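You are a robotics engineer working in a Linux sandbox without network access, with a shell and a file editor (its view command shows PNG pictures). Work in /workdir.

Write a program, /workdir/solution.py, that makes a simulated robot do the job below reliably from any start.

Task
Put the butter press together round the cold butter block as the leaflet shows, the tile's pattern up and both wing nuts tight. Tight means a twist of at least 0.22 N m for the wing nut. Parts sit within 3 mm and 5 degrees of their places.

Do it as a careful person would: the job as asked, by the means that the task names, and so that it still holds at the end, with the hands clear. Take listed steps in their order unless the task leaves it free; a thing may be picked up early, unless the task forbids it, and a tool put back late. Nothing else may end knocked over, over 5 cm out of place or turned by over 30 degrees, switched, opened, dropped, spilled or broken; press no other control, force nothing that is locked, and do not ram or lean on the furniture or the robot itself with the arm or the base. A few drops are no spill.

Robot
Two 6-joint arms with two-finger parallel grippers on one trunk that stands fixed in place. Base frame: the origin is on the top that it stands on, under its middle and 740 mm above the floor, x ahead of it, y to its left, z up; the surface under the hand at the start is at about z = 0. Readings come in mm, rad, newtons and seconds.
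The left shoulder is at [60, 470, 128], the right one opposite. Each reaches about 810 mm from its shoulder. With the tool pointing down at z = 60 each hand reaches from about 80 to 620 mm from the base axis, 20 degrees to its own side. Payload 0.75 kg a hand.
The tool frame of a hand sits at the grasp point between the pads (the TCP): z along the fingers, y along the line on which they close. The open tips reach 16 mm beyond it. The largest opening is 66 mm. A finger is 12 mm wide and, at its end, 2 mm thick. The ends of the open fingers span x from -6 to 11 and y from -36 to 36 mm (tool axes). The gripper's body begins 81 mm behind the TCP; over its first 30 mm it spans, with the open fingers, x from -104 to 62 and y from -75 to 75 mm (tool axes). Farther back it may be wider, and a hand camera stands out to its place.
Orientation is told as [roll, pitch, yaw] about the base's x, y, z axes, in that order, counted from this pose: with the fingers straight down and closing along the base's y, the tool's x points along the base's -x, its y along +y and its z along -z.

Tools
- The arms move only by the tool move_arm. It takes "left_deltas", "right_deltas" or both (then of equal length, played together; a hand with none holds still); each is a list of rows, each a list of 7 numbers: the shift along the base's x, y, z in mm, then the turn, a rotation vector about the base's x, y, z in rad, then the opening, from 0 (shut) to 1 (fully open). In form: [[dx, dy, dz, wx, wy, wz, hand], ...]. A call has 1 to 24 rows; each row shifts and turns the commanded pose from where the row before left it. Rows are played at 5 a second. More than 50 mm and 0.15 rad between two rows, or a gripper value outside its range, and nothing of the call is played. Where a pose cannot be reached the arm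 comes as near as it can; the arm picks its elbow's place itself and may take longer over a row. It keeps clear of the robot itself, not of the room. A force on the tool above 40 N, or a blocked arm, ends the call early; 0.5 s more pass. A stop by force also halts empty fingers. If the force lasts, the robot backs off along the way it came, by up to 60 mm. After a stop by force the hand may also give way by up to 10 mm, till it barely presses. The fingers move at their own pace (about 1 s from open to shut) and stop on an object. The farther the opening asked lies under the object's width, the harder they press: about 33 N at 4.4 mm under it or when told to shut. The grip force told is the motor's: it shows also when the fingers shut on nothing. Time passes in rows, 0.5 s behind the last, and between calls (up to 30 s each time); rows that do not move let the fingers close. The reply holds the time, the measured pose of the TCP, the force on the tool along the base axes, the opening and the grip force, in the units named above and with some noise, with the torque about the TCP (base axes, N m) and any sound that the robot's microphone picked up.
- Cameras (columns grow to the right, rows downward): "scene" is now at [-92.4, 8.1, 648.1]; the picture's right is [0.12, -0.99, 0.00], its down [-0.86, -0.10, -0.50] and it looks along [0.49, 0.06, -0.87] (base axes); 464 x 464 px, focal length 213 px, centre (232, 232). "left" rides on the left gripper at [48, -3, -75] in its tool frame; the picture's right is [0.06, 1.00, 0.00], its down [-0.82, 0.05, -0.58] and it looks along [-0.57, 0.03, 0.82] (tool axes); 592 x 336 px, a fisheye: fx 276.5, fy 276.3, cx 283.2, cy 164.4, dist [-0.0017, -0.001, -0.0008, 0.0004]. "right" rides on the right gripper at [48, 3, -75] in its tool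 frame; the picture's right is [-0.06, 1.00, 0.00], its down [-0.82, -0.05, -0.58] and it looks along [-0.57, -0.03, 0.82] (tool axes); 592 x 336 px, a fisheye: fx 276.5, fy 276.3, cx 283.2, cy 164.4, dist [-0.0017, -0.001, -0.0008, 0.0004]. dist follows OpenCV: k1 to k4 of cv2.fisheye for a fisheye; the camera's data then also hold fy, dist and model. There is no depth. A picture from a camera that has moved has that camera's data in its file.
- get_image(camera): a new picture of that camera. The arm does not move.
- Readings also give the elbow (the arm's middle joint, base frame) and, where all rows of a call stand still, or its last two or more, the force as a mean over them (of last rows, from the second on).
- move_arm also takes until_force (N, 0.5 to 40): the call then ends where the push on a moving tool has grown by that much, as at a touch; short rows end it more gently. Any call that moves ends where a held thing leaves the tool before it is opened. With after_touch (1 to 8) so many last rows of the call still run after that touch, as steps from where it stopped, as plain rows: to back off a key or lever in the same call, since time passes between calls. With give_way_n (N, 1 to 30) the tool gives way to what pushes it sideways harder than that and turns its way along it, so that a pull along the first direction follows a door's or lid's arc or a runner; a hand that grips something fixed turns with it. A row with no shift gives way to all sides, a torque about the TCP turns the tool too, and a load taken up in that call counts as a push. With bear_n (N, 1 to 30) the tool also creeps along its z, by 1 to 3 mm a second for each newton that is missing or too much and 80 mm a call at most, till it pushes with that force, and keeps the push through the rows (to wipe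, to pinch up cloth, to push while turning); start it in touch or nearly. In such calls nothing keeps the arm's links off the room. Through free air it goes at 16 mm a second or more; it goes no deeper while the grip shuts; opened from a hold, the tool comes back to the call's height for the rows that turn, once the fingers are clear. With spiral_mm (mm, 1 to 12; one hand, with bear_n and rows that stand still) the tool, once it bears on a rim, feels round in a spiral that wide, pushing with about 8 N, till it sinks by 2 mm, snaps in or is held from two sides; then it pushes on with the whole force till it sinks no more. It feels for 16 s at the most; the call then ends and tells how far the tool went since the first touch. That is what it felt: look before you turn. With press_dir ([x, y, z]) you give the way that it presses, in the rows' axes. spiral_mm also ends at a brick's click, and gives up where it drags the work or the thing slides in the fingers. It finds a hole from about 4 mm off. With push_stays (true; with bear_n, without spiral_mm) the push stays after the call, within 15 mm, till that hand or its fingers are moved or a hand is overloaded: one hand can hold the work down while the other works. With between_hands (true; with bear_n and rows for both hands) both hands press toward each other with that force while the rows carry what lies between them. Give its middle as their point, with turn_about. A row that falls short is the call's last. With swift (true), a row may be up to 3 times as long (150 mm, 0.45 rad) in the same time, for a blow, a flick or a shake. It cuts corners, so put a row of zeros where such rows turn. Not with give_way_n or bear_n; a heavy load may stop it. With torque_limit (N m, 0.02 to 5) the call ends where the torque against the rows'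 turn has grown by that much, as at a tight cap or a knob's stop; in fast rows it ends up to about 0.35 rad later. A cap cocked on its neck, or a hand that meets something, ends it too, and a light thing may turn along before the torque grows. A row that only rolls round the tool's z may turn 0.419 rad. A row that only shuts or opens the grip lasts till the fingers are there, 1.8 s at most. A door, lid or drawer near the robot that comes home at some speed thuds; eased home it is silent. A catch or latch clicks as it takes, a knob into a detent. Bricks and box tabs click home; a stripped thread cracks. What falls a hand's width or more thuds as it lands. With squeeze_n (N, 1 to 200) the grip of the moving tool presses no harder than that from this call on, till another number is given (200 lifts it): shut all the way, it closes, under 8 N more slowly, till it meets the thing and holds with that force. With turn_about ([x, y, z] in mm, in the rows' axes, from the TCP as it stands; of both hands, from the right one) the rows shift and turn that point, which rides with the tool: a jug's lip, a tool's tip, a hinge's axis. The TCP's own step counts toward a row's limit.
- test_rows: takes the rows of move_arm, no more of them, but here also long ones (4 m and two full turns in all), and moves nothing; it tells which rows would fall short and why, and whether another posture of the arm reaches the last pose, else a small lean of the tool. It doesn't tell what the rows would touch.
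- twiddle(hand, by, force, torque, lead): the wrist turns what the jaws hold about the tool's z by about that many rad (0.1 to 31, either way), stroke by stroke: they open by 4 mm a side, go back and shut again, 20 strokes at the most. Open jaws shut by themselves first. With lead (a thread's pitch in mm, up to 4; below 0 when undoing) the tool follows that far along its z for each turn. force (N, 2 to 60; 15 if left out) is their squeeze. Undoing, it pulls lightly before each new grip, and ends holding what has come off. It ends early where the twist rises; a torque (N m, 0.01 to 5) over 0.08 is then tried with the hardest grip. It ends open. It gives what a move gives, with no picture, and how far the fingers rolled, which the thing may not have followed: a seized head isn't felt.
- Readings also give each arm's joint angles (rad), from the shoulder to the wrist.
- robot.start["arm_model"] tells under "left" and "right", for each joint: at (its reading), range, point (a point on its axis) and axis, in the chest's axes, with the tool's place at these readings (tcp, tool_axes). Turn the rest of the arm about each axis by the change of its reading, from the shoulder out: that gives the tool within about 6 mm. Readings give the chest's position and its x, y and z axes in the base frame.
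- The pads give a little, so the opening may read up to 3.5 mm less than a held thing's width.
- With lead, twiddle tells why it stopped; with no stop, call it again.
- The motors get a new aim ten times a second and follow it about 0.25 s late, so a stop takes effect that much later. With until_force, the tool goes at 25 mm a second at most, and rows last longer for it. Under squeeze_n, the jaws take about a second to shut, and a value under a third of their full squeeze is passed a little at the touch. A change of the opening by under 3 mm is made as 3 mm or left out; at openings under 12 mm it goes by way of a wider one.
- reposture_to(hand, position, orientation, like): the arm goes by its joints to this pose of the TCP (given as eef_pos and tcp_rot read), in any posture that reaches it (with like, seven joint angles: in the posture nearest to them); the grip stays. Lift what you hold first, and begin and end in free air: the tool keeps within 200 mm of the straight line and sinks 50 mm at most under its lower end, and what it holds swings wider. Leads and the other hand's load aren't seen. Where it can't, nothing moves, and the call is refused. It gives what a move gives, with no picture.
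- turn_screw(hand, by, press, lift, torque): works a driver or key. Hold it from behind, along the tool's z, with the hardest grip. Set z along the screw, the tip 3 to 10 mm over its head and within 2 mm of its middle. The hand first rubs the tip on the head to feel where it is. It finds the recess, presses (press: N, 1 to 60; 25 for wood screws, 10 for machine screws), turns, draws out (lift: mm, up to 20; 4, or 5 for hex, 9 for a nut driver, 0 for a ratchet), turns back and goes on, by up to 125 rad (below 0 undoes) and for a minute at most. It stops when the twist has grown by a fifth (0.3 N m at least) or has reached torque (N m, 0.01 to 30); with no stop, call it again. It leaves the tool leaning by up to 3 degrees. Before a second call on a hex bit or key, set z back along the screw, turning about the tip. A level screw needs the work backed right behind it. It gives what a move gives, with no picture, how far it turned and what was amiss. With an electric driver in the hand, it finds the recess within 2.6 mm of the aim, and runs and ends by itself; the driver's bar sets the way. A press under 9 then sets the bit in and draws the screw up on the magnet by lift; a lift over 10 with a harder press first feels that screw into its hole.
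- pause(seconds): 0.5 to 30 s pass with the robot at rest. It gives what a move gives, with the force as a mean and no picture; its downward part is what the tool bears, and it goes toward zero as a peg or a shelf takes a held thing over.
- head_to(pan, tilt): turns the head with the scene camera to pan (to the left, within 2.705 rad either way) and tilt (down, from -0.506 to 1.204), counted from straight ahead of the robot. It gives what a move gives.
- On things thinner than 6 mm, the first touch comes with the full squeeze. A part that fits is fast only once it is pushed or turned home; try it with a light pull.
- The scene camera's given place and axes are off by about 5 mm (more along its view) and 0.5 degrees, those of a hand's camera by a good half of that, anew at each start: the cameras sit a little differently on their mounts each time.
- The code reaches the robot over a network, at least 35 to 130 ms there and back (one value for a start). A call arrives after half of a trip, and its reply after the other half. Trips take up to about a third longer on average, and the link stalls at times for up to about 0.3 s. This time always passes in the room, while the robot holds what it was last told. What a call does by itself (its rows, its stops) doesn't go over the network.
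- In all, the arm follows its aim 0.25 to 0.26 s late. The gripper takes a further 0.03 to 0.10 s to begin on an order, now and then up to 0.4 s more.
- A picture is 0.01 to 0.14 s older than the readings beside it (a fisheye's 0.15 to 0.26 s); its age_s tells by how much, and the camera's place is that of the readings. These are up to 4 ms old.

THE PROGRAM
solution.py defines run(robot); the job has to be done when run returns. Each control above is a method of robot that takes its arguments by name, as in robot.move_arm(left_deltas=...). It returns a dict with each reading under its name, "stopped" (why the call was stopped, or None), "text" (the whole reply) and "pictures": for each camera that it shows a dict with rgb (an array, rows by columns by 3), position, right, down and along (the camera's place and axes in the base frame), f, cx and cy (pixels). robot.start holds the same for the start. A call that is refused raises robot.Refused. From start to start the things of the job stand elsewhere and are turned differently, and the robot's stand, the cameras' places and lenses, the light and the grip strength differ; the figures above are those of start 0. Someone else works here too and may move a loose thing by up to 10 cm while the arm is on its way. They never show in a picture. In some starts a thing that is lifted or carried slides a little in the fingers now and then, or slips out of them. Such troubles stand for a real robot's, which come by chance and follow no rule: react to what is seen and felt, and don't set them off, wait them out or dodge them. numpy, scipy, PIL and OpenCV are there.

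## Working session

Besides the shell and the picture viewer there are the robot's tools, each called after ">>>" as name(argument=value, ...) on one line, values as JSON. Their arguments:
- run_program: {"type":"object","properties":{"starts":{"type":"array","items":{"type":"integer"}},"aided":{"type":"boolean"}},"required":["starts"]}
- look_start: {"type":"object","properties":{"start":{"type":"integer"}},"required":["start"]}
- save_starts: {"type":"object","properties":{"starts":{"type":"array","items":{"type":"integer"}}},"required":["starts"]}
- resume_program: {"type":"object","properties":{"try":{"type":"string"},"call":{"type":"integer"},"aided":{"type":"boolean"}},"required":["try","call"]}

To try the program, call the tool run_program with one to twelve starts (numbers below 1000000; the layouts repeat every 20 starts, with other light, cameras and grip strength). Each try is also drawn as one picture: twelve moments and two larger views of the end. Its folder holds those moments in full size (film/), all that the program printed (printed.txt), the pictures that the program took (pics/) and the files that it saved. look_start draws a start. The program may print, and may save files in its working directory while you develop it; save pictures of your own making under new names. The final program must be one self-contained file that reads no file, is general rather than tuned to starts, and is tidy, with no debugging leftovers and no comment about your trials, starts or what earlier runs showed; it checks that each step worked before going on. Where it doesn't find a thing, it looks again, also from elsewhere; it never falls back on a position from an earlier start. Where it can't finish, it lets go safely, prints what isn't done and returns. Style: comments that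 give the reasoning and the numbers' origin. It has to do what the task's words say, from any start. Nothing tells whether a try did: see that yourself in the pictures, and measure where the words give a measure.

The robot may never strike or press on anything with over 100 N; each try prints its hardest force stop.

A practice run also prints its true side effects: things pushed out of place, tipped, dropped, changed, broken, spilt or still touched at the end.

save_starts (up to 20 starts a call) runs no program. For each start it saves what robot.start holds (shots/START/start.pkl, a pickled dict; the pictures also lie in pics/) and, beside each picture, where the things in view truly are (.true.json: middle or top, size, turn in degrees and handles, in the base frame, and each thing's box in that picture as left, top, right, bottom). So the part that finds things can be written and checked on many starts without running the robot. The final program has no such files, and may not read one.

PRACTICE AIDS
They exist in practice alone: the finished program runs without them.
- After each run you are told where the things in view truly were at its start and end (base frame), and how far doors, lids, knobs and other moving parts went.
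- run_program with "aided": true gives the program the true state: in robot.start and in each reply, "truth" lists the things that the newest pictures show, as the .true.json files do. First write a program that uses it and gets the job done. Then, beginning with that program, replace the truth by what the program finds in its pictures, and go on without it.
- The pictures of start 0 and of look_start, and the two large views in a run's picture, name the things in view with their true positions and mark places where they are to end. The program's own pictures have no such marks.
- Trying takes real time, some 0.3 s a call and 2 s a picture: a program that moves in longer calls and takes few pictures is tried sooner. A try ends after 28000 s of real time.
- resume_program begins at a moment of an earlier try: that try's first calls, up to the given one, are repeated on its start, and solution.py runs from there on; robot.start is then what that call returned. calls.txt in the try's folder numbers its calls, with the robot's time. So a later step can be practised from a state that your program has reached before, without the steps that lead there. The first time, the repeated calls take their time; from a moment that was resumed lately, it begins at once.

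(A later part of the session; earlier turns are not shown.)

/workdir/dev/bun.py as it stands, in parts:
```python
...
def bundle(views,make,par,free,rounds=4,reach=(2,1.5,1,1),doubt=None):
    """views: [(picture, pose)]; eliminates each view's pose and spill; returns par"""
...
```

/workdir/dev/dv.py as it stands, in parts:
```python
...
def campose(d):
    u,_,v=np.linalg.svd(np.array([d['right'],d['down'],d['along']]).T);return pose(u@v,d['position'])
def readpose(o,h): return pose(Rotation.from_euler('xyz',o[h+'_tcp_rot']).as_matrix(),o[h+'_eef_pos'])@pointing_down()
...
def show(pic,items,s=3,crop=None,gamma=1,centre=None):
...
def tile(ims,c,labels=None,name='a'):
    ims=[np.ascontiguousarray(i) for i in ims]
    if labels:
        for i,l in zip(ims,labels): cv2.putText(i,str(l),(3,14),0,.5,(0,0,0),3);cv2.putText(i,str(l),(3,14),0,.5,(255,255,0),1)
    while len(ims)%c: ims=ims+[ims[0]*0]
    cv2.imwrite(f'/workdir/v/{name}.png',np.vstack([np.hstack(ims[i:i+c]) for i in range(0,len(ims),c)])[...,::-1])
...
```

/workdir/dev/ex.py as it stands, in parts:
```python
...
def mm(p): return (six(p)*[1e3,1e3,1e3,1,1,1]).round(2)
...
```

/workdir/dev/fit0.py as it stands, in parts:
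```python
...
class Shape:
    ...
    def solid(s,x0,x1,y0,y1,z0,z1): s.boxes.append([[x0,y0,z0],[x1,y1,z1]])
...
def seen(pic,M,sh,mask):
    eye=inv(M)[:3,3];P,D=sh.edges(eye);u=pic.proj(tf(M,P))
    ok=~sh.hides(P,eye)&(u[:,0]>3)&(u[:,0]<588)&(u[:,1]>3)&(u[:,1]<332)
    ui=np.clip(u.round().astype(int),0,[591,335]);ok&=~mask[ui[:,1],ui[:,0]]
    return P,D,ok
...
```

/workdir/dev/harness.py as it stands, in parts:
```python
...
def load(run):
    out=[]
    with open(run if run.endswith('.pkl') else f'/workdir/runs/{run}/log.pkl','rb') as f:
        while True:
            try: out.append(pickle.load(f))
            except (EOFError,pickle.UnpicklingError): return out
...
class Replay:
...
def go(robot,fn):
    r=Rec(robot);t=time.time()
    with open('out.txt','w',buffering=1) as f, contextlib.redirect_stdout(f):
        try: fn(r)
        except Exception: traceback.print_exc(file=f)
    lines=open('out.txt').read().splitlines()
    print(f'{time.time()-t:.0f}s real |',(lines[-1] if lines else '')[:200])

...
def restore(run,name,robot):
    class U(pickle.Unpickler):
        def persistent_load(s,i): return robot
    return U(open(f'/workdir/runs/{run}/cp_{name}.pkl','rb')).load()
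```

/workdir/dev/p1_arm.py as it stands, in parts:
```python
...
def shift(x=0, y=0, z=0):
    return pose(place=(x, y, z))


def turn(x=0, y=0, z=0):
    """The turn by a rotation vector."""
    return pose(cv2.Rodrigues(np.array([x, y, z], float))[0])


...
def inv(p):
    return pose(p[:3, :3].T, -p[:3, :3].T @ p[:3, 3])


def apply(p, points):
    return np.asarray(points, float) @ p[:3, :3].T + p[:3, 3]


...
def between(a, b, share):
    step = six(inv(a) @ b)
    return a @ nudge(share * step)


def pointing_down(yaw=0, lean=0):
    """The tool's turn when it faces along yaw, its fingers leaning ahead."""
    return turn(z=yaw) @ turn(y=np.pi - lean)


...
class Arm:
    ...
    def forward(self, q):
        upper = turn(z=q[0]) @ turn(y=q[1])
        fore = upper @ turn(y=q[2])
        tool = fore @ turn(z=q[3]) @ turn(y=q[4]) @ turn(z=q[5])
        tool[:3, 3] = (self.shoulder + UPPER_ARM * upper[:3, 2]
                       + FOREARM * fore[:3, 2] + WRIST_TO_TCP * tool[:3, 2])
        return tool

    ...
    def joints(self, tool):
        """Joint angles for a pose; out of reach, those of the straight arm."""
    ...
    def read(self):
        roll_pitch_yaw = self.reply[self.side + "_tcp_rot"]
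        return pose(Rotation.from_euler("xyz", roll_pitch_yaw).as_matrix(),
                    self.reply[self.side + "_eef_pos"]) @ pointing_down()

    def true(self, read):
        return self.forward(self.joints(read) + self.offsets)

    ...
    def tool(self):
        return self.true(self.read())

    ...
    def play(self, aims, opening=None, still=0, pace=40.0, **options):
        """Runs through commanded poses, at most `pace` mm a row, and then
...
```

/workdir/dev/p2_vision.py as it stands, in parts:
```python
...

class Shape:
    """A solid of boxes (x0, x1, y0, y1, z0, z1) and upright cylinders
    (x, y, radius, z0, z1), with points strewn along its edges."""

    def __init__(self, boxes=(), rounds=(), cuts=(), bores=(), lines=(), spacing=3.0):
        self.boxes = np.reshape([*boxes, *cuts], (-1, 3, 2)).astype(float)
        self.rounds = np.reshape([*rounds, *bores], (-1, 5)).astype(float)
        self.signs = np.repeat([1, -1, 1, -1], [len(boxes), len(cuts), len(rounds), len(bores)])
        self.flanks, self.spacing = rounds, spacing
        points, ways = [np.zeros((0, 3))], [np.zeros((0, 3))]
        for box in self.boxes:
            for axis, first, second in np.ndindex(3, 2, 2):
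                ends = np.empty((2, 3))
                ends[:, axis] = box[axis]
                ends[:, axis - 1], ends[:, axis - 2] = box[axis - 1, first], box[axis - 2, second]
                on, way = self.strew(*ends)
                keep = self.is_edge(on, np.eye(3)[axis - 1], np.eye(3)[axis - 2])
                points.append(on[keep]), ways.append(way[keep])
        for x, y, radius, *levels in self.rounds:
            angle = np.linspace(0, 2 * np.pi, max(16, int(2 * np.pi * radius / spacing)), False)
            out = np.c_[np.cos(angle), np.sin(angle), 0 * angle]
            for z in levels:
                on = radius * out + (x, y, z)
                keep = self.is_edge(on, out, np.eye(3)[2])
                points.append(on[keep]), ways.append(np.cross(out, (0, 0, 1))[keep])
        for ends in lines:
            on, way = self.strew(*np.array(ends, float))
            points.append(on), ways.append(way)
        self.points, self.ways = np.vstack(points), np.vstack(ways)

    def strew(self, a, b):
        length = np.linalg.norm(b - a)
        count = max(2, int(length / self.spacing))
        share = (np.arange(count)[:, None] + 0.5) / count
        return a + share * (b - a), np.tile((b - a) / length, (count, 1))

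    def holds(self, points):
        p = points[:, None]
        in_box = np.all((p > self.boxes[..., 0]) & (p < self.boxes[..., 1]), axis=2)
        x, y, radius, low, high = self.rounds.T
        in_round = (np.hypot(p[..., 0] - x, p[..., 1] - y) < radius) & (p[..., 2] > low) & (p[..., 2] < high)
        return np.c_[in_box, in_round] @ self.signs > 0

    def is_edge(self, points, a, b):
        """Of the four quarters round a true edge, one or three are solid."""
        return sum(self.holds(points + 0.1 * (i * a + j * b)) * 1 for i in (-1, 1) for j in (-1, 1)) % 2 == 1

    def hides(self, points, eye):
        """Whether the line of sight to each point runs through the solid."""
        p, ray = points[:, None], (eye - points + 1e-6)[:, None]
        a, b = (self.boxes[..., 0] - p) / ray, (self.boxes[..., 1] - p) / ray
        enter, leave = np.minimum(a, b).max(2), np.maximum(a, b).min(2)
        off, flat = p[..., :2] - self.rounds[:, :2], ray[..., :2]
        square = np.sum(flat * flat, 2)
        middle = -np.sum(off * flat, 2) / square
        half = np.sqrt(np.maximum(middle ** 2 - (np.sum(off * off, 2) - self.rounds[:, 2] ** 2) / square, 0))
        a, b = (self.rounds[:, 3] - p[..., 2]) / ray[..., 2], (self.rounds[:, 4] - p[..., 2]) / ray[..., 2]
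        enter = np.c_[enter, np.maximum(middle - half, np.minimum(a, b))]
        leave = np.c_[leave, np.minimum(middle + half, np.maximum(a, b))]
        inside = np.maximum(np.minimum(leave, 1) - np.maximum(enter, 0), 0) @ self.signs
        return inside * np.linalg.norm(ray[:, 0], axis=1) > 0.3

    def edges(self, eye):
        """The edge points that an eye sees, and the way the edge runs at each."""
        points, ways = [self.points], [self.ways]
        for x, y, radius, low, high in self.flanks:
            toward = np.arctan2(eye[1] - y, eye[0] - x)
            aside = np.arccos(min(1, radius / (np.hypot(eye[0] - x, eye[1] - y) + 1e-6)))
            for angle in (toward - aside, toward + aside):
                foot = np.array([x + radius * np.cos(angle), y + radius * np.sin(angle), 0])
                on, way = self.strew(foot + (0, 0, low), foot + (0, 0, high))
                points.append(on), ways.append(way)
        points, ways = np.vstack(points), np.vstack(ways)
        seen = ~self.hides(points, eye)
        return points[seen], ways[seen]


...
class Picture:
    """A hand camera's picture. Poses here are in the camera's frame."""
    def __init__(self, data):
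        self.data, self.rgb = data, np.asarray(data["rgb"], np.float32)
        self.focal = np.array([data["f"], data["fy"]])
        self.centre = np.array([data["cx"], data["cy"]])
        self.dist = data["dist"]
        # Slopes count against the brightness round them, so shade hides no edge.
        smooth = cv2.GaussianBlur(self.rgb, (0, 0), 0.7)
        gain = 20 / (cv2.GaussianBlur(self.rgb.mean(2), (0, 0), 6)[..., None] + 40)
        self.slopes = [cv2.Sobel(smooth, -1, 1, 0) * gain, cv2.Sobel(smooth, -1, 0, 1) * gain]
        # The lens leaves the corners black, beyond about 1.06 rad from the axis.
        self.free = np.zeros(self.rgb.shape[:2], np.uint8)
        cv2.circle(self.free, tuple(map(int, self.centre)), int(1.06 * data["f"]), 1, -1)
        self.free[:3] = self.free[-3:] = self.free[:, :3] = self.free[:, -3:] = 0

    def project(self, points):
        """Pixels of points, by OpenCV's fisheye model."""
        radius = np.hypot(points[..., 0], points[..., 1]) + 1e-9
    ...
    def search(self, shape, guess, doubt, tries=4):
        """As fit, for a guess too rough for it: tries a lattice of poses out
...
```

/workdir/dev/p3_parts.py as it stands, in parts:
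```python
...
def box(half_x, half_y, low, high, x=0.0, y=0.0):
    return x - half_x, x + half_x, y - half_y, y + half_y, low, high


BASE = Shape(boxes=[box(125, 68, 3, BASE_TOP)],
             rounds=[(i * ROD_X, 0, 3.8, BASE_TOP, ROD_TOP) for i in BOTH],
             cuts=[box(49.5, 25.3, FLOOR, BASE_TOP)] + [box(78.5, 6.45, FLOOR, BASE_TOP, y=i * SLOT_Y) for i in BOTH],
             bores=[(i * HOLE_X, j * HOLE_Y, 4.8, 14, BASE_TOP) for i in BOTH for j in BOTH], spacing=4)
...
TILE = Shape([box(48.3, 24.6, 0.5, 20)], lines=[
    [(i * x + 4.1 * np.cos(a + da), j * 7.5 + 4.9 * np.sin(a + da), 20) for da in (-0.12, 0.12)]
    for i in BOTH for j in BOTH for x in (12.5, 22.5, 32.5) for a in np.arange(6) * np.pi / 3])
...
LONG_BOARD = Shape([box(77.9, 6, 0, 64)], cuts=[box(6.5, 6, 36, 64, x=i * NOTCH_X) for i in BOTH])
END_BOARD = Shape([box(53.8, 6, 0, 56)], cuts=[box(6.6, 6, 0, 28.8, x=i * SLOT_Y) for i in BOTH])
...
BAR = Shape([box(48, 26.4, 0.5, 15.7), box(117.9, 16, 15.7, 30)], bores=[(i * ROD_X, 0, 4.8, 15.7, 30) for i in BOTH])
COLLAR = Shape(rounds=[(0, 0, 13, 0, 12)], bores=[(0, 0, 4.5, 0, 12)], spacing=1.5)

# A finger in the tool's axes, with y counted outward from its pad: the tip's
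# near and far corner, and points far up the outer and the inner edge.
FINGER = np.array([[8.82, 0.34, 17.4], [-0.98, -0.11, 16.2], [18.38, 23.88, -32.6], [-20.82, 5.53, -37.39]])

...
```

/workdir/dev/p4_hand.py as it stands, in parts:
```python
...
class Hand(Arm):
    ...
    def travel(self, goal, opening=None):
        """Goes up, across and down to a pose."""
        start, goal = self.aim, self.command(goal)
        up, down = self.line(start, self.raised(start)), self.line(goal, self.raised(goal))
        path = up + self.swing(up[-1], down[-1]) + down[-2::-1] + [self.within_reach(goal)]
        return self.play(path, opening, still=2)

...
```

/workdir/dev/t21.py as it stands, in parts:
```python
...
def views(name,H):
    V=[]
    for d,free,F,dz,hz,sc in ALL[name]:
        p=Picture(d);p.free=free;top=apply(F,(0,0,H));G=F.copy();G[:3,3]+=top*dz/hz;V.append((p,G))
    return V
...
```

View /workdir/v/a.png

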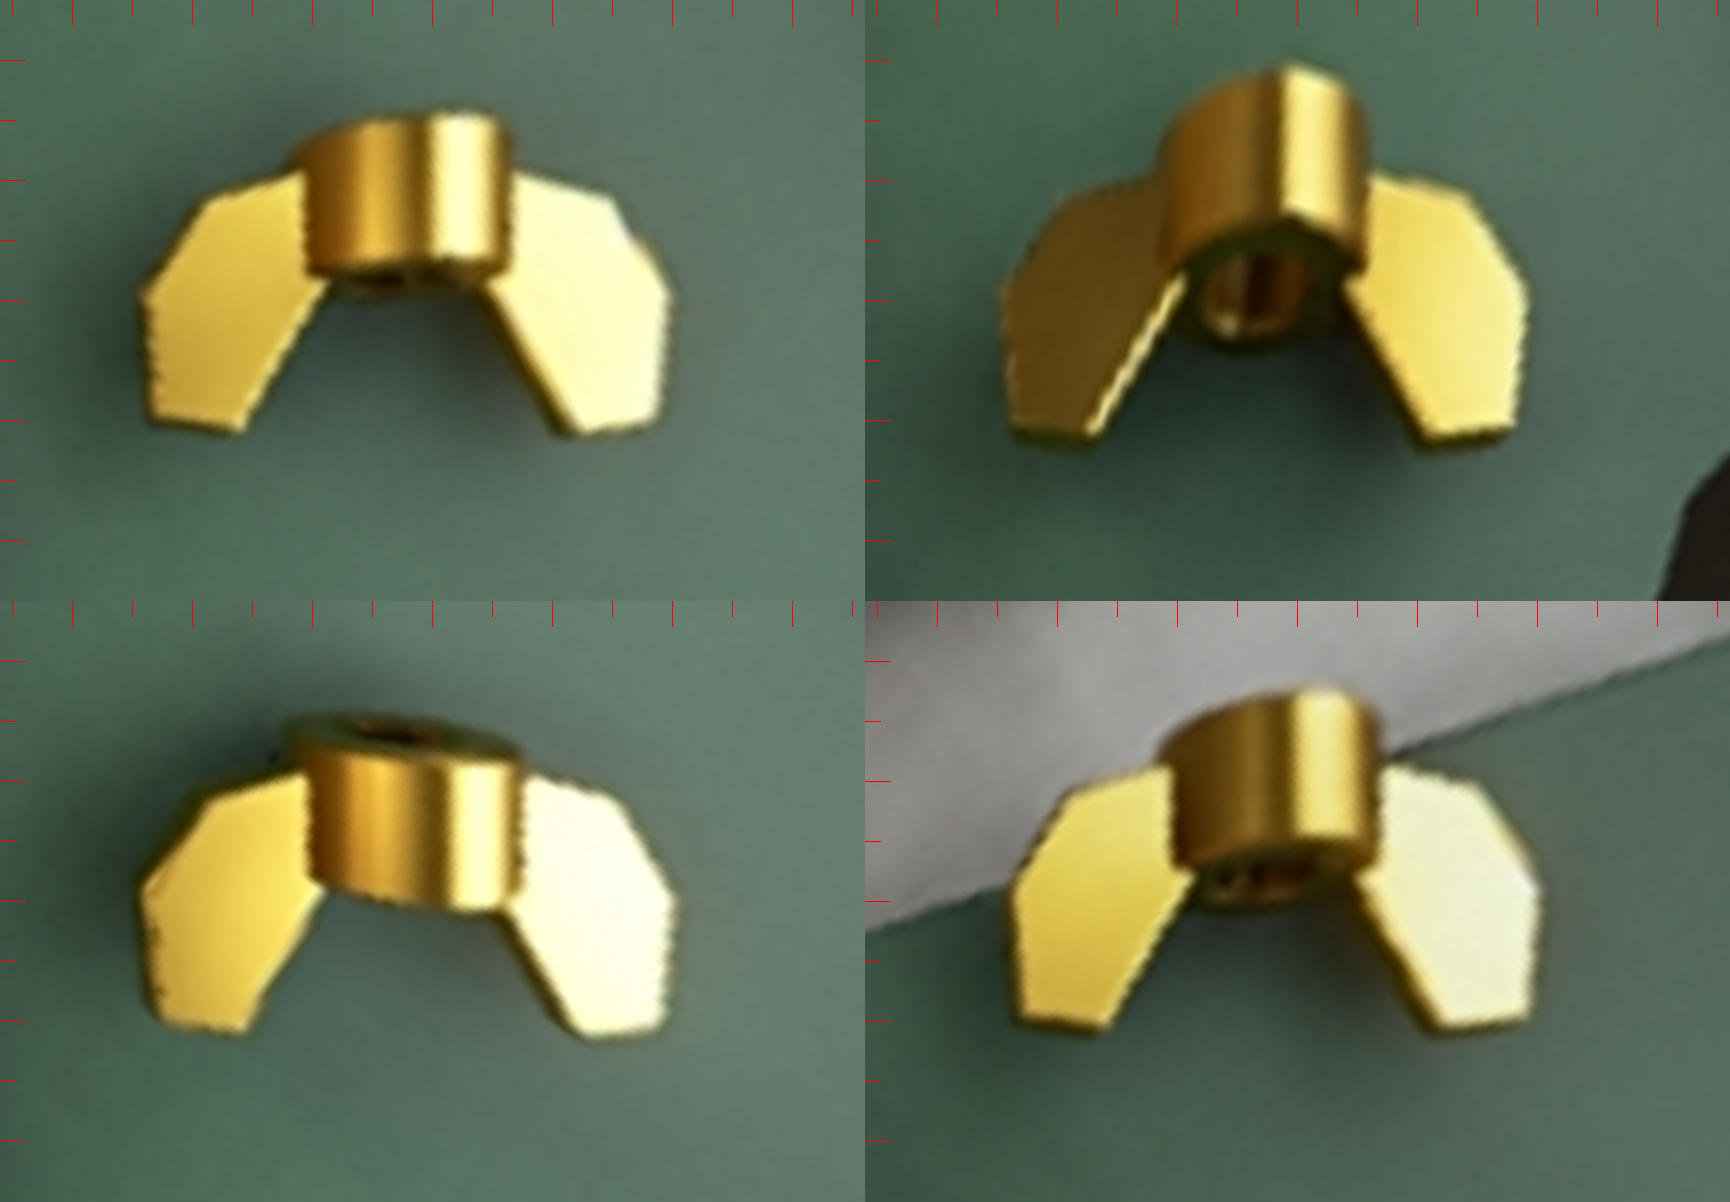

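```bash
cd /workdir
cat > solution.py <<'E'
import sys; sys.path.insert(0,'/workdir/dev')
from ex import *
from scipy.optimize import nnls
def main(robot):
    h=Hand(robot,'right');rng=np.random.default_rng(1);work=shift(4,0,70)@pointing_down()
    Wt=np.array([25,25,75,1,1,.4])
    h.travel(shift(230,-60,260)@pointing_down())
    for k in range(10):
        T=shift(230+rng.uniform(-40,60),-50+rng.uniform(-40,40),150)@turn(z=rng.uniform(-1,2));goal=T@inv(work)
        q=h.joints(goal);way=np.where(h.joints(shift(z=-10)@goal)-q<-.001,-1,1)
        err=lambda tool,z=0:six(inv(T@shift(z=z))@tool@work)
        h.travel(shift(z=30)@goal)
        short=h.forward(h.joints(shift(z=5)@goal)-way*.004);back=shift(z=10)@h.forward(h.joints(short)-way*TAKE_UP)
        h.aim=h.read()
        h.play([back,back]+[between(back,short,s) for s in (.55,.85,1)],still=2);print('first',way,(h.joints(h.read())-h.joints(short))*way*1e3)
        h.aim=h.read()
        for z in (5,4,3,2,1,0,-3):
            q=h.joints(h.read());e=err(h.read(),z)*Wt
            J=np.array([(err(h.forward(q+1e-4*w),z)*Wt-e)/1e-4 for w in np.diag(way)]).T
            s=nnls(np.vstack([J,10*np.eye(6)]),np.r_[-e,np.zeros(6)])[0]
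            h.play([h.forward(h.joints(h.aim)+way*s)],still=1)
            print('  ',err(h.read(),z)*[1e3,1e3,1e3,1,1,1],'asked',(s*1e3).round(1),'got',((h.joints(h.read())-q)*way*1e3).round(1))
    print('done')
def run(robot): harness.go(robot,main)
E
```

```text
(no output)
```

>>> run_program(starts=[2])

```text
start 2: the program ran to its end; ended at 128 s after 91 calls; force stops 0; side effects: none; picture: runs/013_start2/film.png
truly, at the start (base frame, mm): butter press base middle [322.0, 1.0, 68.0], turned -177.0 degrees; pattern tile middle [220.0, -345.0, 17.0], turned -117.0 degrees; cold butter block middle [253.0, -163.0, 25.0], turned 32.0 degrees; long side board middle [256.0, 409.0, 40.0], turned -96.0 degrees; short end board middle [382.0, 428.0, 36.0], turned -96.0 degrees; spacer collar middle [515.0, -233.0, 12.0], turned 176.0 degrees; long side board middle [313.0, 403.0, 40.0], turned -96.0 degrees; short end board middle [381.0, 301.0, 36.0], turned -96.0 degrees; spacer collar middle [312.0, -278.0, 14.0], turned -62.0 degrees; red peg middle [461.0, 451.0, 39.0], turned 84.0 degrees; red peg middle [458.0, 415.0, 39.0], turned 84.0 degrees; red peg middle [454.0, 379.0, 39.0], turned 84.0 degrees; red peg middle [450.0, 344.0, 39.0], turned 84.0 degrees; plunger bar middle [370.0, -222.0, 23.0], turned -90.0 degrees; wing nut middle [445.0, -257.0, 17.0], turned -9.0 degrees; wing nut middle [445.0, -102.0, 17.0], turned -19.0 degrees
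truly, at the end (base frame, mm): butter press base middle [322.0, 1.0, 68.0], turned -177.0 degrees; pattern tile middle [220.0, -345.0, 17.0], turned -117.0 degrees; cold butter block middle [253.0, -163.0, 25.0], turned 32.0 degrees; long side board middle [256.0, 409.0, 40.0], turned -96.0 degrees; short end board middle [382.0, 428.0, 36.0], turned -96.0 degrees; spacer collar middle [515.0, -233.0, 12.0], turned 176.0 degrees; long side board middle [313.0, 403.0, 40.0], turned -96.0 degrees; short end board middle [381.0, 301.0, 36.0], turned -96.0 degrees; spacer collar middle [312.0, -278.0, 14.0], turned -62.0 degrees; red peg middle [461.0, 451.0, 39.0], turned 84.0 degrees; red peg middle [458.0, 415.0, 39.0], turned 84.0 degrees; red peg middle [454.0, 379.0, 39.0], turned 84.0 degrees; red peg middle [450.0, 344.0, 39.0], turned 84.0 degrees; plunger bar middle [370.0, -222.0, 23.0], turned -90.0 degrees; wing nut middle [445.0, -257.0, 17.0], turned -9.0 degrees; wing nut middle [445.0, -102.0, 17.0], turned -19.0 degrees
62s real | done
```

```bash
cd /workdir; head -56 runs/013*/out.txt
```

```text
first [ 1 -1  1  1 -1  1] [  1.28 -21.32  -9.45  -4.06  -1.88   6.19]
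   [-0.01 -2.   -5.48  0.81 -0.01 -0.21] asked [ 4.6 21.2  6.7  4.5  0.   0. ] got [ 2.2 25.9 15.2  6.   6.6  2.3]
   [-0.   -2.   -3.48  0.47 -0.23  0.89] asked [1.7 0.  2.7 0.  2.7 0. ] got [ 0.8  0.7  0.8 -0.   0.1 -1.2]
   [ 3.   -0.   -1.48 -0.41  0.57  2.  ] asked [0.9 0.  6.4 0.  6.1 0. ] got [ 0.7 -0.4 -1.   1.5  2.7 -1. ]
   [-2.    2.   -1.48 -1.44 -0.24  0.21] asked [ 0.   0.  10.1  0.   5.4  0. ] got [ 0.8 -0.2  9.1  2.9  4.8  1.4]
   [-4.    0.   -1.48 -1.17 -0.41 -1.6 ] asked [0. 0. 4. 0. 3. 0.] got [ 0.4  0.7 10.7 -1.6  7.7  0.1]
   [-7.    0.01 -1.48 -1.23 -1.26 -0.5 ] asked [0.  1.8 1.  0.  1.7 0. ] got [ 0.1  0.  -0.3  0.6 -3.3  0.3]
   [-3.    1.   -1.48 -1.65 -0.25  2.8 ] asked [ 0.   0.   8.3  0.  10.3  0. ] got [ 0.3 -0.1 -1.2  0.3  3.   0.4]
first [ 1 -1  1  1 -1  1] [-11.98   6.64   5.13   4.12   9.56 -15.  ]
   [ 5.01 -4.99  4.03 -0.38  0.42  0.58] asked [14.7  1.4  5.2  2.1  0.  17.7] got [17.2  5.   8.9 -0.1  3.9 16.2]
   [ 5.   -3.   -0.97 -0.76  0.3   1.49] asked [0.  0.  5.3 0.  4.3 3.7] got [-0.4  0.   0.4  1.4 -1.1  4.8]
   [ 6.99 -5.01 -2.96 -0.44  0.71  2.28] asked [0.  0.  8.3 0.  8.2 0. ] got [ 0.1  1.2  2.6 -0.   4.2  2.1]
   [ 4.99 -3.01 -4.97 -0.42  0.42 -1.11] asked [ 0.   0.  11.   0.   8.5  0. ] got [-0.5 -0.  14.7  0.  11.9  1.5]
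   [ 4.   -2.01 -4.98 -0.93  0.27 -1.61] asked [0.  0.2 0.  0.  0.  0. ] got [0.5 1.1 6.8 0.  4.2 0.5]
   [ 4.   -2.01 -4.98 -1.05  0.2  -0.51] asked [0.  1.2 0.  0.  1.7 0. ] got [ 0.1  0.5  0.5 -0.  -0.   0.1]
   [ 4.99 -3.01 -4.97 -0.72  0.82  2.69] asked [0.  0.  8.3 0.  9.4 0. ] got [ 0.5 -1.3 -2.7 -0.   0.   0.4]
first [ 1 -1  1  1 -1  1] [  1.21 -29.21 -24.41   0.51 -12.56 -10.64]
   [-0.01  7.    2.22  1.11 -0.29 -0.67] asked [ 2.4 23.  12.4  4.1  2.  14.1] got [-0.5 22.2 13.4  6.5  6.2  9.6]
   [-0.    7.    0.22  0.47  0.21  0.53] asked [1.5 5.4 9.5 0.  5.2 3.7] got [1.5 1.5 1.7 0.  0.2 3.5]
   [-0.    2.    0.22 -1.42 -0.1   0.81] asked [ 0.   3.7 10.8  0.   7.5  0.2] got [ 2.4 13.9 24.2 -2.2 14.9  2. ]
   [ 0.   -0.    0.22 -1.08  0.5   0.8 ] asked [0.  0.  5.9 0.  9.9 0. ] got [ 1.3  0.3  3.8 -0.9  5.3  1.2]
   [ 0.   -0.    0.22 -0.87  0.6  -0.5 ] asked [0.  0.  6.  0.  7.8 0. ] got [0.  0.3 8.3 0.  7.9 0. ]
   [ 0.   -0.    0.22 -0.95  0.66  0.5 ] asked [0.  0.  1.6 0.  3.4 0. ] got [ 0.2  0.2  0.3 -0.   0.1  0.2]
   [ 2.   -5.    0.22  0.44  1.51  1.38] asked [ 0.   0.  11.6  0.  12.1  0. ] got [ 0.6  0.4  7.6 -0.3 12.6  0.5]
first [ 1 -1  1  1 -1  1] [-4.2  -9.8  -2.37 -7.19  2.89  0.78]
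   [ 0.01  5.   -2.43 -0.34  0.76 -0.98] asked [ 8.5 13.2  5.4 10.6  0.   3.4] got [ 8.1  9.   2.3 14.3 -2.1  6. ]
   [ 0.01  5.   -2.43 -0.48  0.73  0.22] asked [0.  2.4 3.7 0.  2.7 0. ] got [ 0.1  0.4 -0.   0.  -0.4  0.1]
   [ 0.01  5.   -2.43 -1.12  0.69  1.32] asked [0.  1.3 6.  0.  5.  0. ] got [0.8 2.2 3.1 0.  0.9 0.8]
   [ 0.01  5.   -2.43 -1.66  0.46 -1.08] asked [0.  0.  7.7 0.  8.3 0. ] got [ 0.3  4.2 18.  -0.  13.8  0.3]
   [ 6.99 -5.01 -2.41 -1.29  0.82 -0.02] asked [0.  0.2 0.  0.  3.8 0. ] got [ 0.5 11.6 17.6 -0.6 18.2  0.4]
   [ 8.99 -7.01 -2.4  -0.75  1.53  0.48] asked [0.  0.  3.3 0.  4.7 0. ] got [ 0.3 -0.2  1.4  0.3  4.4  0.3]
   [ 6.99 -5.01 -2.41 -1.3   1.32 -0.72] asked [ 0.   0.  11.6  0.   8.8  0. ] got [ 0.6  1.  15.6 -0.4 11.8  0.5]
first [ 1 -1  1  1 -1  1] [ -6.85 -11.46   4.58  -2.36   5.2   -2.21]
   [ 5.   -0.01 -5.58 -0.15  1.45 -2.  ] asked [10.6 16.5  1.2  6.8  0.   5.9] got [11.2 16.7  8.2  7.7 11.1 12.4]
   [ 5.   -0.01 -5.58 -0.73  0.09 -0.8 ] asked [0.  5.4 5.4 0.  0.  0. ] got [ 0.4  6.4  9.5 -0.   3.1  0.4]
   [ 4.01  1.99 -5.59 -1.13 -0.5   0.31] asked [0.  0.  0.7 0.  0.9 0. ] got [-0.5  1.2  1.5  1.7 -1.1 -0.2]
   [ 5.   -0.01 -5.58 -1.   -0.23  1.5 ] asked [0.  0.  4.4 0.  6.5 0. ] got [ 0.9  0.4 -0.1 -1.7  1.   0.6]
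   [ 9.99 -2.03 -5.57 -0.66  1.24  2.5 ] asked [0.  0.  8.4 0.  8.7 0. ] got [ 0.5 -0.3 -0.4 -0.6  5.2  0.4]
   [ 9.01  1.97 -5.59 -1.15  1.25 -1.79] asked [ 0.   0.  11.7  0.   5.9  0. ] got [-1.1  1.4 20.1  3.6 16.6 -0.6]
   [ 5.01  4.99 -5.6  -1.92  0.52 -0.48] asked [0.  0.  4.  0.  0.1 0. ] got [ 0.1 -0.6  4.8  1.9  0.7  0.3]
first [ 1 -1  1  1 -1  1] [-11.25   5.46   7.45   0.7   -1.56 -13.15]
   [ 7.   -3.   -0.33  0.19  0.23  0.99] asked [14.   0.9  0.   5.4  8.7 15.8] got [14.1  4.6  2.   5.1 12.3 16.4]
   [10.   -2.   -0.33 -0.55  1.1   1.3 ] asked [0.  0.  6.6 0.  4.9 0. ] got [1.  1.1 3.9 2.6 4.6 1.1]
   [ 5.    2.   -0.34 -1.23  0.32 -0.59] asked [0.  0.  7.6 0.  4.9 0. ] got [ 0.  -1.9  6.9  0.2  2.4  0. ]
   [ 5.    2.   -0.34 -1.55  0.29 -0.69] asked [0.  0.  1.3 0.  3.  0. ] got [ 0.5  1.   5.1 -0.   4.1  0.5]
   [ 5.    2.   -0.34 -1.64  0.31  0.31] asked [0.  0.  1.  0.  3.4 0. ] got [ 0.2  0.2  0.2 -0.   0.1  0.2]
   [11.   -4.    0.68 -0.27  1.85  1.09] asked [0.  0.  4.3 0.  6.7 0. ] got [ 0.4  0.8  1.8 -1.2  9.4 -0.8]
   [ 7.    0.    0.66 -1.82  0.41 -2.5 ] asked [ 0.   0.  13.5  0.   7.7  0.1] got [ 0.4  3.1 26.4  0.8 17.7  0.4]
first [ 1 -1  1  1 -1  1] [ -3.36 -20.05 -16.9    3.23  -6.83 -12.32]
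   [ 4.    7.   -1.11  0.63  0.77  0.03] asked [ 6.3 17.8 12.   2.5  1.9 15.1] got [ 6.8 14.5  7.1  4.5 -0.6 17.2]
   [ 4.    6.   -1.11 -0.69  0.83 -0.17] asked [ 0.   4.7 10.   0.   7.5  0. ] got [ 0.   6.3 13.2  0.   7.9 -0. ]
   [ 4.    6.   -1.11 -0.72  0.93  0.53] asked [0.  0.9 4.  0.  6.4 0. ] got [0.2 0.2 1.3 0.  1.1 0.2]
   [ 3.   -2.   -1.09  0.63  1.01  0.19] asked [0.  0.4 5.5 0.  7.9 0. ] got [ 0.8  3.4  9.2 -0.7 13.9  0.7]
   [ 3.   -2.   -1.09  0.6   0.79  0.39] asked [0.  0.  4.  0.  1.5 0. ] got [-0.5  0.3  3.1  0.   2.8 -0.5]
   [ 3.   -0.   -1.09  0.4   0.98 -0.9 ] asked [0.  0.  4.6 0.  2.2 0. ] got [ 0.5 -0.7  6.6 -0.1  5.3  0.4]
   [ 5.    2.   -1.1   0.07  1.37  1.61] asked [0.  0.  6.9 0.  5.2 0. ] got [-0.3 -0.7  0.7  1.9 -0.7 -0.2]
```

```bash
cd /workdir; cat > solution.py <<'E'
import sys; sys.path.insert(0,'/workdir/dev')
from ex import *
def main(robot):
    h=Hand(robot,'right')
    T=shift(230,-40,220)@pointing_down(.3)
    h.travel(shift(z=30)@T);h.play([T],pace=5,still=2);r0=h.read();a0=h.aim
    def rep(tag):
        r=h.read();print(tag,(h.aim[:3,3]-a0[:3,3]).round(1),(r[:3,3]-r0[:3,3]).round(1),(six(r@inv(r0))[:3]*1e3).round(0),((h.joints(h.aim)-h.joints(r))*1e3).round(0))
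    for k in range(5): h.play([],still=2);rep('still')
    for k in range(22): h.play([shift(z=-.5)@h.aim],still=2);rep('z')
    for k in range(3): h.reply=robot.pause(seconds=3);rep('pause')
    for k in range(22): h.play([shift(y=.5)@h.aim],still=2);rep('y')
    print('done')
def run(robot): harness.go(robot,main)
E
```

```text
(no output)
```

>>> run_program(starts=[2], aided=true)

```text
start 2: the program ran to its end; ended at 80 s after 54 calls; force stops 0; side effects: none; picture: runs/014_start2/film.png
truly, at the start (base frame, mm): butter press base middle [322.0, 1.0, 68.0], turned -177.0 degrees; pattern tile middle [220.0, -345.0, 17.0], turned -117.0 degrees; cold butter block middle [253.0, -163.0, 25.0], turned 32.0 degrees; long side board middle [256.0, 409.0, 40.0], turned -96.0 degrees; short end board middle [382.0, 428.0, 36.0], turned -96.0 degrees; spacer collar middle [515.0, -233.0, 12.0], turned 176.0 degrees; long side board middle [313.0, 403.0, 40.0], turned -96.0 degrees; short end board middle [381.0, 301.0, 36.0], turned -96.0 degrees; spacer collar middle [312.0, -278.0, 14.0], turned -62.0 degrees; red peg middle [461.0, 451.0, 39.0], turned 84.0 degrees; red peg middle [458.0, 415.0, 39.0], turned 84.0 degrees; red peg middle [454.0, 379.0, 39.0], turned 84.0 degrees; red peg middle [450.0, 344.0, 39.0], turned 84.0 degrees; plunger bar middle [370.0, -222.0, 23.0], turned -90.0 degrees; wing nut middle [445.0, -257.0, 17.0], turned -9.0 degrees; wing nut middle [445.0, -102.0, 17.0], turned -19.0 degrees
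truly, at the end (base frame, mm): butter press base middle [322.0, 1.0, 68.0], turned -177.0 degrees; pattern tile middle [220.0, -345.0, 17.0], turned -117.0 degrees; cold butter block middle [253.0, -163.0, 25.0], turned 32.0 degrees; long side board middle [256.0, 409.0, 40.0], turned -96.0 degrees; short end board middle [382.0, 428.0, 36.0], turned -96.0 degrees; spacer collar middle [515.0, -233.0, 12.0], turned 176.0 degrees; long side board middle [313.0, 403.0, 40.0], turned -96.0 degrees; short end board middle [381.0, 301.0, 36.0], turned -96.0 degrees; spacer collar middle [312.0, -278.0, 14.0], turned -62.0 degrees; red peg middle [461.0, 451.0, 39.0], turned 84.0 degrees; red peg middle [458.0, 415.0, 39.0], turned 84.0 degrees; red peg middle [454.0, 379.0, 39.0], turned 84.0 degrees; red peg middle [450.0, 344.0, 39.0], turned 84.0 degrees; plunger bar middle [370.0, -222.0, 23.0], turned -90.0 degrees; wing nut middle [445.0, -257.0, 17.0], turned -9.0 degrees; wing nut middle [445.0, -102.0, 17.0], turned -19.0 degrees
37s real | done
```

```bash
cd /workdir; cat runs/014*/out.txt
```

```text
still [0. 0. 0.] [-0.1 -0.1  0.1] [0. 0. 0.] [  2. -25.   9.  12.  -4.   1.]
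still [0. 0. 0.] [-0.2 -0.2  0.1] [0. 0. 0.] [  2. -25.   8.  12.  -3.   1.]
still [0. 0. 0.] [-0.3 -0.3  0.1] [0. 0. 0.] [  2. -24.   7.  12.  -3.   1.]
still [0. 0. 0.] [-0.4 -0.3  0.2] [0. 0. 0.] [  1. -24.   7.  12.  -3.   1.]
still [0. 0. 0.] [-0.4 -0.4  0.2] [0. 0. 0.] [  1. -24.   7.  12.  -3.   1.]
z [ 0.   0.  -0.5] [-0.7 -0.6 -0.4] [0. 0. 0.] [  1. -22.   5.  12.  -2.   0.]
z [ 0.  0. -1.] [-0.6 -0.9 -1.8] [-2.  2.  0.] [  2. -23.   2.  11.  -1.   1.]
z [ 0.   0.  -1.5] [-0.7 -0.9 -1.7] [-2.  2.  2.] [  2. -23.   4.  11.  -3.   3.]
z [ 0.  0. -2.] [-0.7 -0.6 -1.6] [ 0. -0.  2.] [  1. -23.   6.  12.  -3.   2.]
z [ 0.   0.  -2.5] [-0.7 -0.4 -1.8] [ 2. -0.  2.] [  1. -22.   5.  12.  -1.   2.]
z [ 0.  0. -3.] [-0.8 -0.5 -1.8] [ 2. -0.  2.] [  1. -21.   7.  12.  -3.   2.]
z [ 0.   0.  -3.5] [-0.9 -0.5 -1.8] [ 2. -0.  2.] [  1. -21.   8.  12.  -5.   2.]
z [ 0.  0. -4.] [-1.  -0.6 -1.8] [ 2. -0.  2.] [  1. -21.  10.  12.  -6.   2.]
z [ 0.   0.  -4.5] [-0.8 -0.3 -2.6] [4. 0. 2.] [  1. -21.   9.  10.  -4.   2.]
z [ 0.  0. -5.] [-1.  -0.4 -3.3] [ 2. -0.  2.] [  0. -22.   9.  12.  -5.   1.]
z [ 0.   0.  -5.5] [-1.2 -0.6 -4.3] [ 2. -0.  2.] [  0. -20.   5.  12.  -2.   1.]
z [ 0.  0. -6.] [-1.3 -0.6 -4.7] [ 2. -0.  2.] [ -0. -20.   6.  12.  -3.   1.]
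z [ 0.   0.  -6.5] [-1.4 -1.  -7.2] [-0.  1.  2.] [  0. -20.  -1.  11.   1.   1.]
z [ 0.  0. -7.] [-1.5 -1.1 -7.2] [-0.  1.  2.] [  0. -20.   0.  11.  -0.   1.]
z [ 0.   0.  -7.5] [-1.5 -1.1 -7.1] [-0.  1.  2.] [  0. -20.   2.  11.  -2.   1.]
z [ 0.  0. -8.] [-1.6 -1.2 -7. ] [-0.  1.  2.] [ -0. -20.   4.  11.  -4.   1.]
z [ 0.   0.  -8.5] [-1.5 -0.8 -7. ] [ 2. -0.  2.] [ -0. -20.   5.  12.  -3.   1.]
z [ 0.  0. -9.] [-1.6 -0.6 -7.7] [4. 0. 2.] [ -0. -19.   3.  10.  -0.   1.]
z [ 0.   0.  -9.5] [-1.7 -0.7 -7.7] [4. 0. 2.] [ -0. -18.   4.  10.  -2.   1.]
z [  0.   0. -10.] [-1.8 -0.8 -7.8] [ 2. -0.  2.] [ -1. -19.   7.  12.  -5.  -0.]
z [  0.    0.  -10.5] [-1.7 -1.1 -9.3] [ 2. -0.  2.] [ -0. -18.   2.  12.  -1.   0.]
z [  0.   0. -11.] [-1.7 -1.1 -9.3] [ 2. -0.  2.] [ -0. -18.   4.  12.  -3.   0.]
pause [  0.   0. -11.] [-1.9 -1.3 -9.2] [ 2. -0.  2.] [ -1. -17.   2.  12.  -3.   0.]
pause [  0.   0. -11.] [-2.  -1.4 -9.1] [ 2. -0.  2.] [ -1. -17.   2.  12.  -3.  -0.]
pause [  0.   0. -11.] [-2.2 -1.5 -9. ] [ 2. -0.  2.] [ -1. -16.   1.  12.  -3.  -0.]
y [  0.    0.5 -11. ] [-2.2 -1.5 -8.9] [ 2. -0.  2.] [ -1. -14.  -1.  12.  -2.   0.]
y [  0.   1. -11.] [-2.4 -1.7 -8.5] [ 2. -0.  2.] [ -1. -11.  -4.  12.  -2.   0.]
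y [  0.    1.5 -11. ] [-2.5 -1.8 -8.2] [ 2. -0.  2.] [-0. -9. -7. 12. -1.  1.]
y [  0.   2. -11.] [-2.4 -1.  -6.9] [4. 0. 2.] [ 0. -9. -2. 10. -4.  1.]
y [  0.    2.5 -11. ] [-2.4 -0.9 -6.8] [ 5. -2.  2.] [-0. -7. -6. 12. -2.  1.]
y [  0.   3. -11.] [-2.4 -0.8 -6.7] [ 5. -2.  2.] [ 0. -5. -8. 12. -2.  1.]
y [  0.    3.5 -11. ] [-2.3 -0.5 -6.6] [ 6. -1.  2.] [ 1. -4. -9. 11. -1.  2.]
y [  0.   4. -11.] [-2.3 -0.6 -6.4] [ 6. -1.  2.] [  1.  -2. -12.  11.   0.   2.]
y [  0.    4.5 -11. ] [-2.3 -0.5 -6.3] [ 6. -1.  2.] [  2.  -0. -14.  11.   1.   2.]
y [  0.   5. -11.] [-2.5 -0.1 -6.3] [ 8. -3. -0.] [  1.   3. -19.  12.   5.  -0.]
y [  0.    5.5 -11. ] [-2.6 -0.1 -6.4] [ 8. -3. -0.] [  1.   5. -22.  12.   6.   0.]
y [  0.   6. -11.] [-2.6  0.4 -6.2] [ 8. -3. -0.] [  1.   5. -22.  12.   6.   0.]
y [  0.    6.5 -11. ] [-2.2  2.1 -4.7] [11. -4.  0.] [  1.   1. -12.  12.   2.  -0.]
y [  0.   7. -11.] [-2.3  2.2 -4.6] [11. -4.  0.] [  1.   3. -14.  12.   2.   0.]
y [  0.    7.5 -11. ] [-1.9  2.9 -5.3] [11. -4.  0.] [  2.   2. -14.  12.   4.   1.]
y [  0.   8. -11.] [-1.9  3.1 -5.8] [ 8. -3. -0.] [  2.   1. -15.  12.   2.   1.]
y [  0.    8.5 -11. ] [-1.9  3.3 -5.7] [11. -4.  0.] [  2.   4. -20.  12.   7.   1.]
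y [  0.   9. -11.] [-1.8  4.  -5.4] [11. -4.  0.] [  2.   3. -17.  12.   5.   1.]
y [  0.    9.5 -11. ] [-1.5  4.8 -5.5] [11. -4.  0.] [  3.   2. -15.  12.   5.   2.]
y [  0.  10. -11.] [-1.5  5.6 -4.5] [10. -2. -0.] [ 3. -1. -8. 10. -1.  2.]
y [  0.   10.5 -11. ] [-1.4  6.1 -4.8] [10. -2. -0.] [ 3. -1. -9. 10. -0.  2.]
y [  0.  11. -11.] [-1.4  6.3 -4.7] [11. -4.  0.] [  3.   1. -12.  12.   2.   2.]
done
```

```bash
cd /workdir
python3 - <<'E'
import re
s=open('dev/p2_vision.py').read()
a=s.index('class Shape:');b=s.index('    def edges(self, eye):')
s=s[:a]+'''class Shape:
    """A solid of plates (a convex outline in x and z, counterclockwise, and its
    two faces' y) and upright cylinders (x, y, radius, z0, z1), less cuts and
    bores of the same kinds, with points strewn along its edges."""

    def __init__(self, plates=(), rounds=(), cuts=(), bores=(), lines=(), spacing=3.0):
        self.rounds = np.reshape([*rounds, *bores], (-1, 5)).astype(float)
        self.signs = np.repeat([1, -1, 1, -1], [len(plates), len(cuts), len(rounds), len(bores)])
        self.flanks, self.spacing = rounds, spacing
        faces, seams = [], []
        for outline, *sides in (*plates, *cuts):
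            near, far = (np.insert(np.array(outline, float), 1, y, axis=1) for y in sides)
            along = np.roll(near, -1, axis=0) - near
            out = np.cross((0, 1, 0), along) / np.linalg.norm(along, axis=1, keepdims=True)
            planes = np.r_[np.c_[out, np.sum(out * near, 1)], [(0, -1, 0, -sides[0]), (0, 1, 0, sides[1])]]
            faces.append(np.resize(planes, (8, 4)))
            for i in range(len(near)):
                seams += [(near[i], near[i] + along[i], out[i], planes[-2, :3]),
                          (far[i], far[i] + along[i], out[i], planes[-1, :3]), (near[i], far[i], out[i], out[i - 1])]
        self.faces = np.reshape(faces, (-1, 8, 4))
        points, ways = [], []
        for a, b, first, second in seams:
            on, way = self.strew(a, b)
            keep = self.is_edge(on, first, second)
            points.append(on[keep]), ways.append(way[keep])
        for x, y, radius, *levels in self.rounds:
            angle = np.linspace(0, 2 * np.pi, max(16, int(2 * np.pi * radius / spacing)), False)
            out = np.c_[np.cos(angle), np.sin(angle), 0 * angle]
            for z in levels:
                on = radius * out + (x, y, z)
                keep = self.is_edge(on, out, np.eye(3)[2])
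                points.append(on[keep]), ways.append(np.cross(out, (0, 0, 1))[keep])
        for ends in lines:
            on, way = self.strew(*np.array(ends, float))
            points.append(on), ways.append(way)
        self.points, self.ways = np.vstack(points), np.vstack(ways)
        self.middle = (self.points.min(0) + self.points.max(0)) / 2

    def strew(self, a, b):
        length = np.linalg.norm(b - a)
        count = max(2, int(length / self.spacing))
        share = (np.arange(count)[:, None] + 0.5) / count
        return a + share * (b - a), np.tile((b - a) / length, (count, 1))

    def across_faces(self, vectors):
        return np.tensordot(vectors, self.faces[..., :3], (1, 2))

    def holds(self, points):
        p = points[:, None]
        in_plate = np.all(self.across_faces(points) < self.faces[..., 3], axis=2)
        x, y, radius, low, high = self.rounds.T
        in_round = (np.hypot(p[..., 0] - x, p[..., 1] - y) < radius) & (p[..., 2] > low) & (p[..., 2] < high)
        return np.c_[in_plate, in_round] @ self.signs > 0

    def is_edge(self, points, a, b):
        """Of the four quarters round a true edge, one or three are solid."""
        return sum(self.holds(points + 0.1 * (i * a + j * b)) * 1 for i in (-1, 1) for j in (-1, 1)) % 2 == 1

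    def hides(self, points, eye):
        """Whether the line of sight to each point runs through the solid."""
        p, ray = points[:, None], (eye - points + 1e-6)[:, None]
        outward = self.across_faces(ray[:, 0])
        cross = (self.faces[..., 3] - self.across_faces(points)) / outward
        enter, leave = np.where(outward < 0, cross, 0).max(2), np.where(outward > 0, cross, 1).min(2)
        off, flat = p[..., :2] - self.rounds[:, :2], ray[..., :2]
        square = np.sum(flat * flat, 2)
        middle = -np.sum(off * flat, 2) / square
        half = np.sqrt(np.maximum(middle ** 2 - (np.sum(off * off, 2) - self.rounds[:, 2] ** 2) / square, 0))
        a, b = (self.rounds[:, 3] - p[..., 2]) / ray[..., 2], (self.rounds[:, 4] - p[..., 2]) / ray[..., 2]
        enter = np.c_[enter, np.maximum(middle - half, np.minimum(a, b))]
        leave = np.c_[leave, np.minimum(middle + half, np.maximum(a, b))]
        inside = np.maximum(np.minimum(leave, 1) - np.maximum(enter, 0), 0) @ self.signs
        return inside * np.linalg.norm(ray[:, 0], axis=1) > 0.3

'''+s[b:]
s=s.replace('''        self.free[:3] = self.free[-3:] = self.free[:, :3] = self.free[:, -3:] = 0
''','''        self.free[:3] = self.free[-3:] = self.free[:, :3] = self.free[:, -3:] = 0
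        # Shapes, with their poses, that may stand in front of what is looked for.
        self.others = []
''')
s=s.replace('''[0] > 0
        return points[seen]''','''[0] > 0
        for other, where in self.others:
            seen[seen] = ~other.hides(apply(inv(where) @ place, points[seen]), inv(where)[:3, 3])
        return points[seen]''')
open('dev/p2_vision.py','w').write(s)
s=open('dev/p3_parts.py').read()
s=s.replace("    return x - half_x, x + half_x, y - half_y, y + half_y, low, high","    return [(x - half_x, low), (x + half_x, low), (x + half_x, high), (x - half_x, high)], y - half_y, y + half_y").replace('Shape(boxes=[','Shape([')
s=s.replace('''bores=[(0, 0, 4.5, 0, 12)], spacing=1.5)
''','''bores=[(0, 0, 4.5, 0, 12)], spacing=1.5)
WING = np.array([(7, 3.3), (16.6, 5.6), (22, 13.8), (21.1, 24.1), (14, 25), (7, 12.6)])
NUT = Shape([(WING, -1.5, 1.5), (WING[::-1] * (-1, 1), -1.5, 1.5)], rounds=[(0, 0, 9, 0, 12)],
            bores=[(0, 0, 4.2, 0, 12)], spacing=1.5)
''')
open('dev/p3_parts.py','w').write(s)
E
cat > dev/t23.py <<'E'
from bun import *
from ex import *
rb=harness.Replay('009_start2');H,Bs=harness.restore('009_start2','cal',rb);h=H['right']
L=pickle.load(open('/workdir/runs/003_start2/out.pkl','rb'));st=rb.start;K0=inv(readpose(st,'right'))@campose(st['pictures']['right']);ims=[];views=[]
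print([len(s.points) for s in (BASE,TILE,LONG_BOARD,END_BOARD,BAR,NUT)])
for i,(x,y,yaw) in ((0,(445,-257,-9)),(4,(445,-257,-9)),(5,(445,-257,-9)),(1,(445,-102,-19))):
    p=Picture(L[i]);C=h.true(campose(L[i])@inv(K0))@h.mount
    G=shift(x,y,17)@turn(z=np.radians(yaw))@turn(x=np.pi/2)@shift(z=-12.5)
    t=time.time();F,sc,_=p.search(NUT,inv(C)@G,[.1,.1,.1,2,1,2],tries=8);print(round(sc,2),mm(inv(G)@C@F),round(time.time()-t,2));views.append((p,F))
def make(q):
    W=np.array([(7,q['z0']),(q['x1'],q['z1']),(22,q['z2']),(q['x3'],q['z3']),(q['x4'],q['z4']),(7,q['z5'])]);t=q['t']
    s=Shape([(W,-t,t),(W[::-1]*(-1,1),-t,t)],rounds=[(0,0,q['R'],0,q['H'])],bores=[(0,0,q['r'],0,q['H'])],spacing=1.5);return s
par=dict(z0=3.3,x1=16.6,z1=5.6,z2=13.8,x3=21.1,z3=24.1,x4=14,z4=25,z5=12.6,t=1.5,R=9.01,H=12.01,r=4.2)
try: par,views=bundle(views,make,par,list(par),rounds=5)
except Exception as e: print(e)
sh=make(par)
ims=[show(p,[(sh,F)],s=6,crop=(800,480)) for p,F in views];tile(ims,2)
E
cd dev; python3 t23.py
```

```text
[1104, 360, 408, 328, 648, 245]
0.61 [ 2.33 -2.46  3.87 -1.14 -2.09 -1.96] 0.15
0.65 [33.03 -1.47  0.8  -2.72 -0.17 -1.76] 0.21
0.57 [-12.87   0.34  21.07  -0.93  -1.81  -0.84] 0.17
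0.66 [54.18  1.27 23.37 -0.8  -1.8  -3.23] 0.14
z0=2.05(0.10) x1=16.63(0.09) z1=4.75(0.09) z2=12.85(0.10) x3=20.88(0.07) z3=23.43(0.10) x4=14.00(0.06) z4=24.53(0.10) z5=12.87(0.10) t=0.10(0.05) R=8.00(0.04) H=11.57(0.06) r=4.06(0.09) | score 0.776 spill -0.3 0.14 mad 0.229
```

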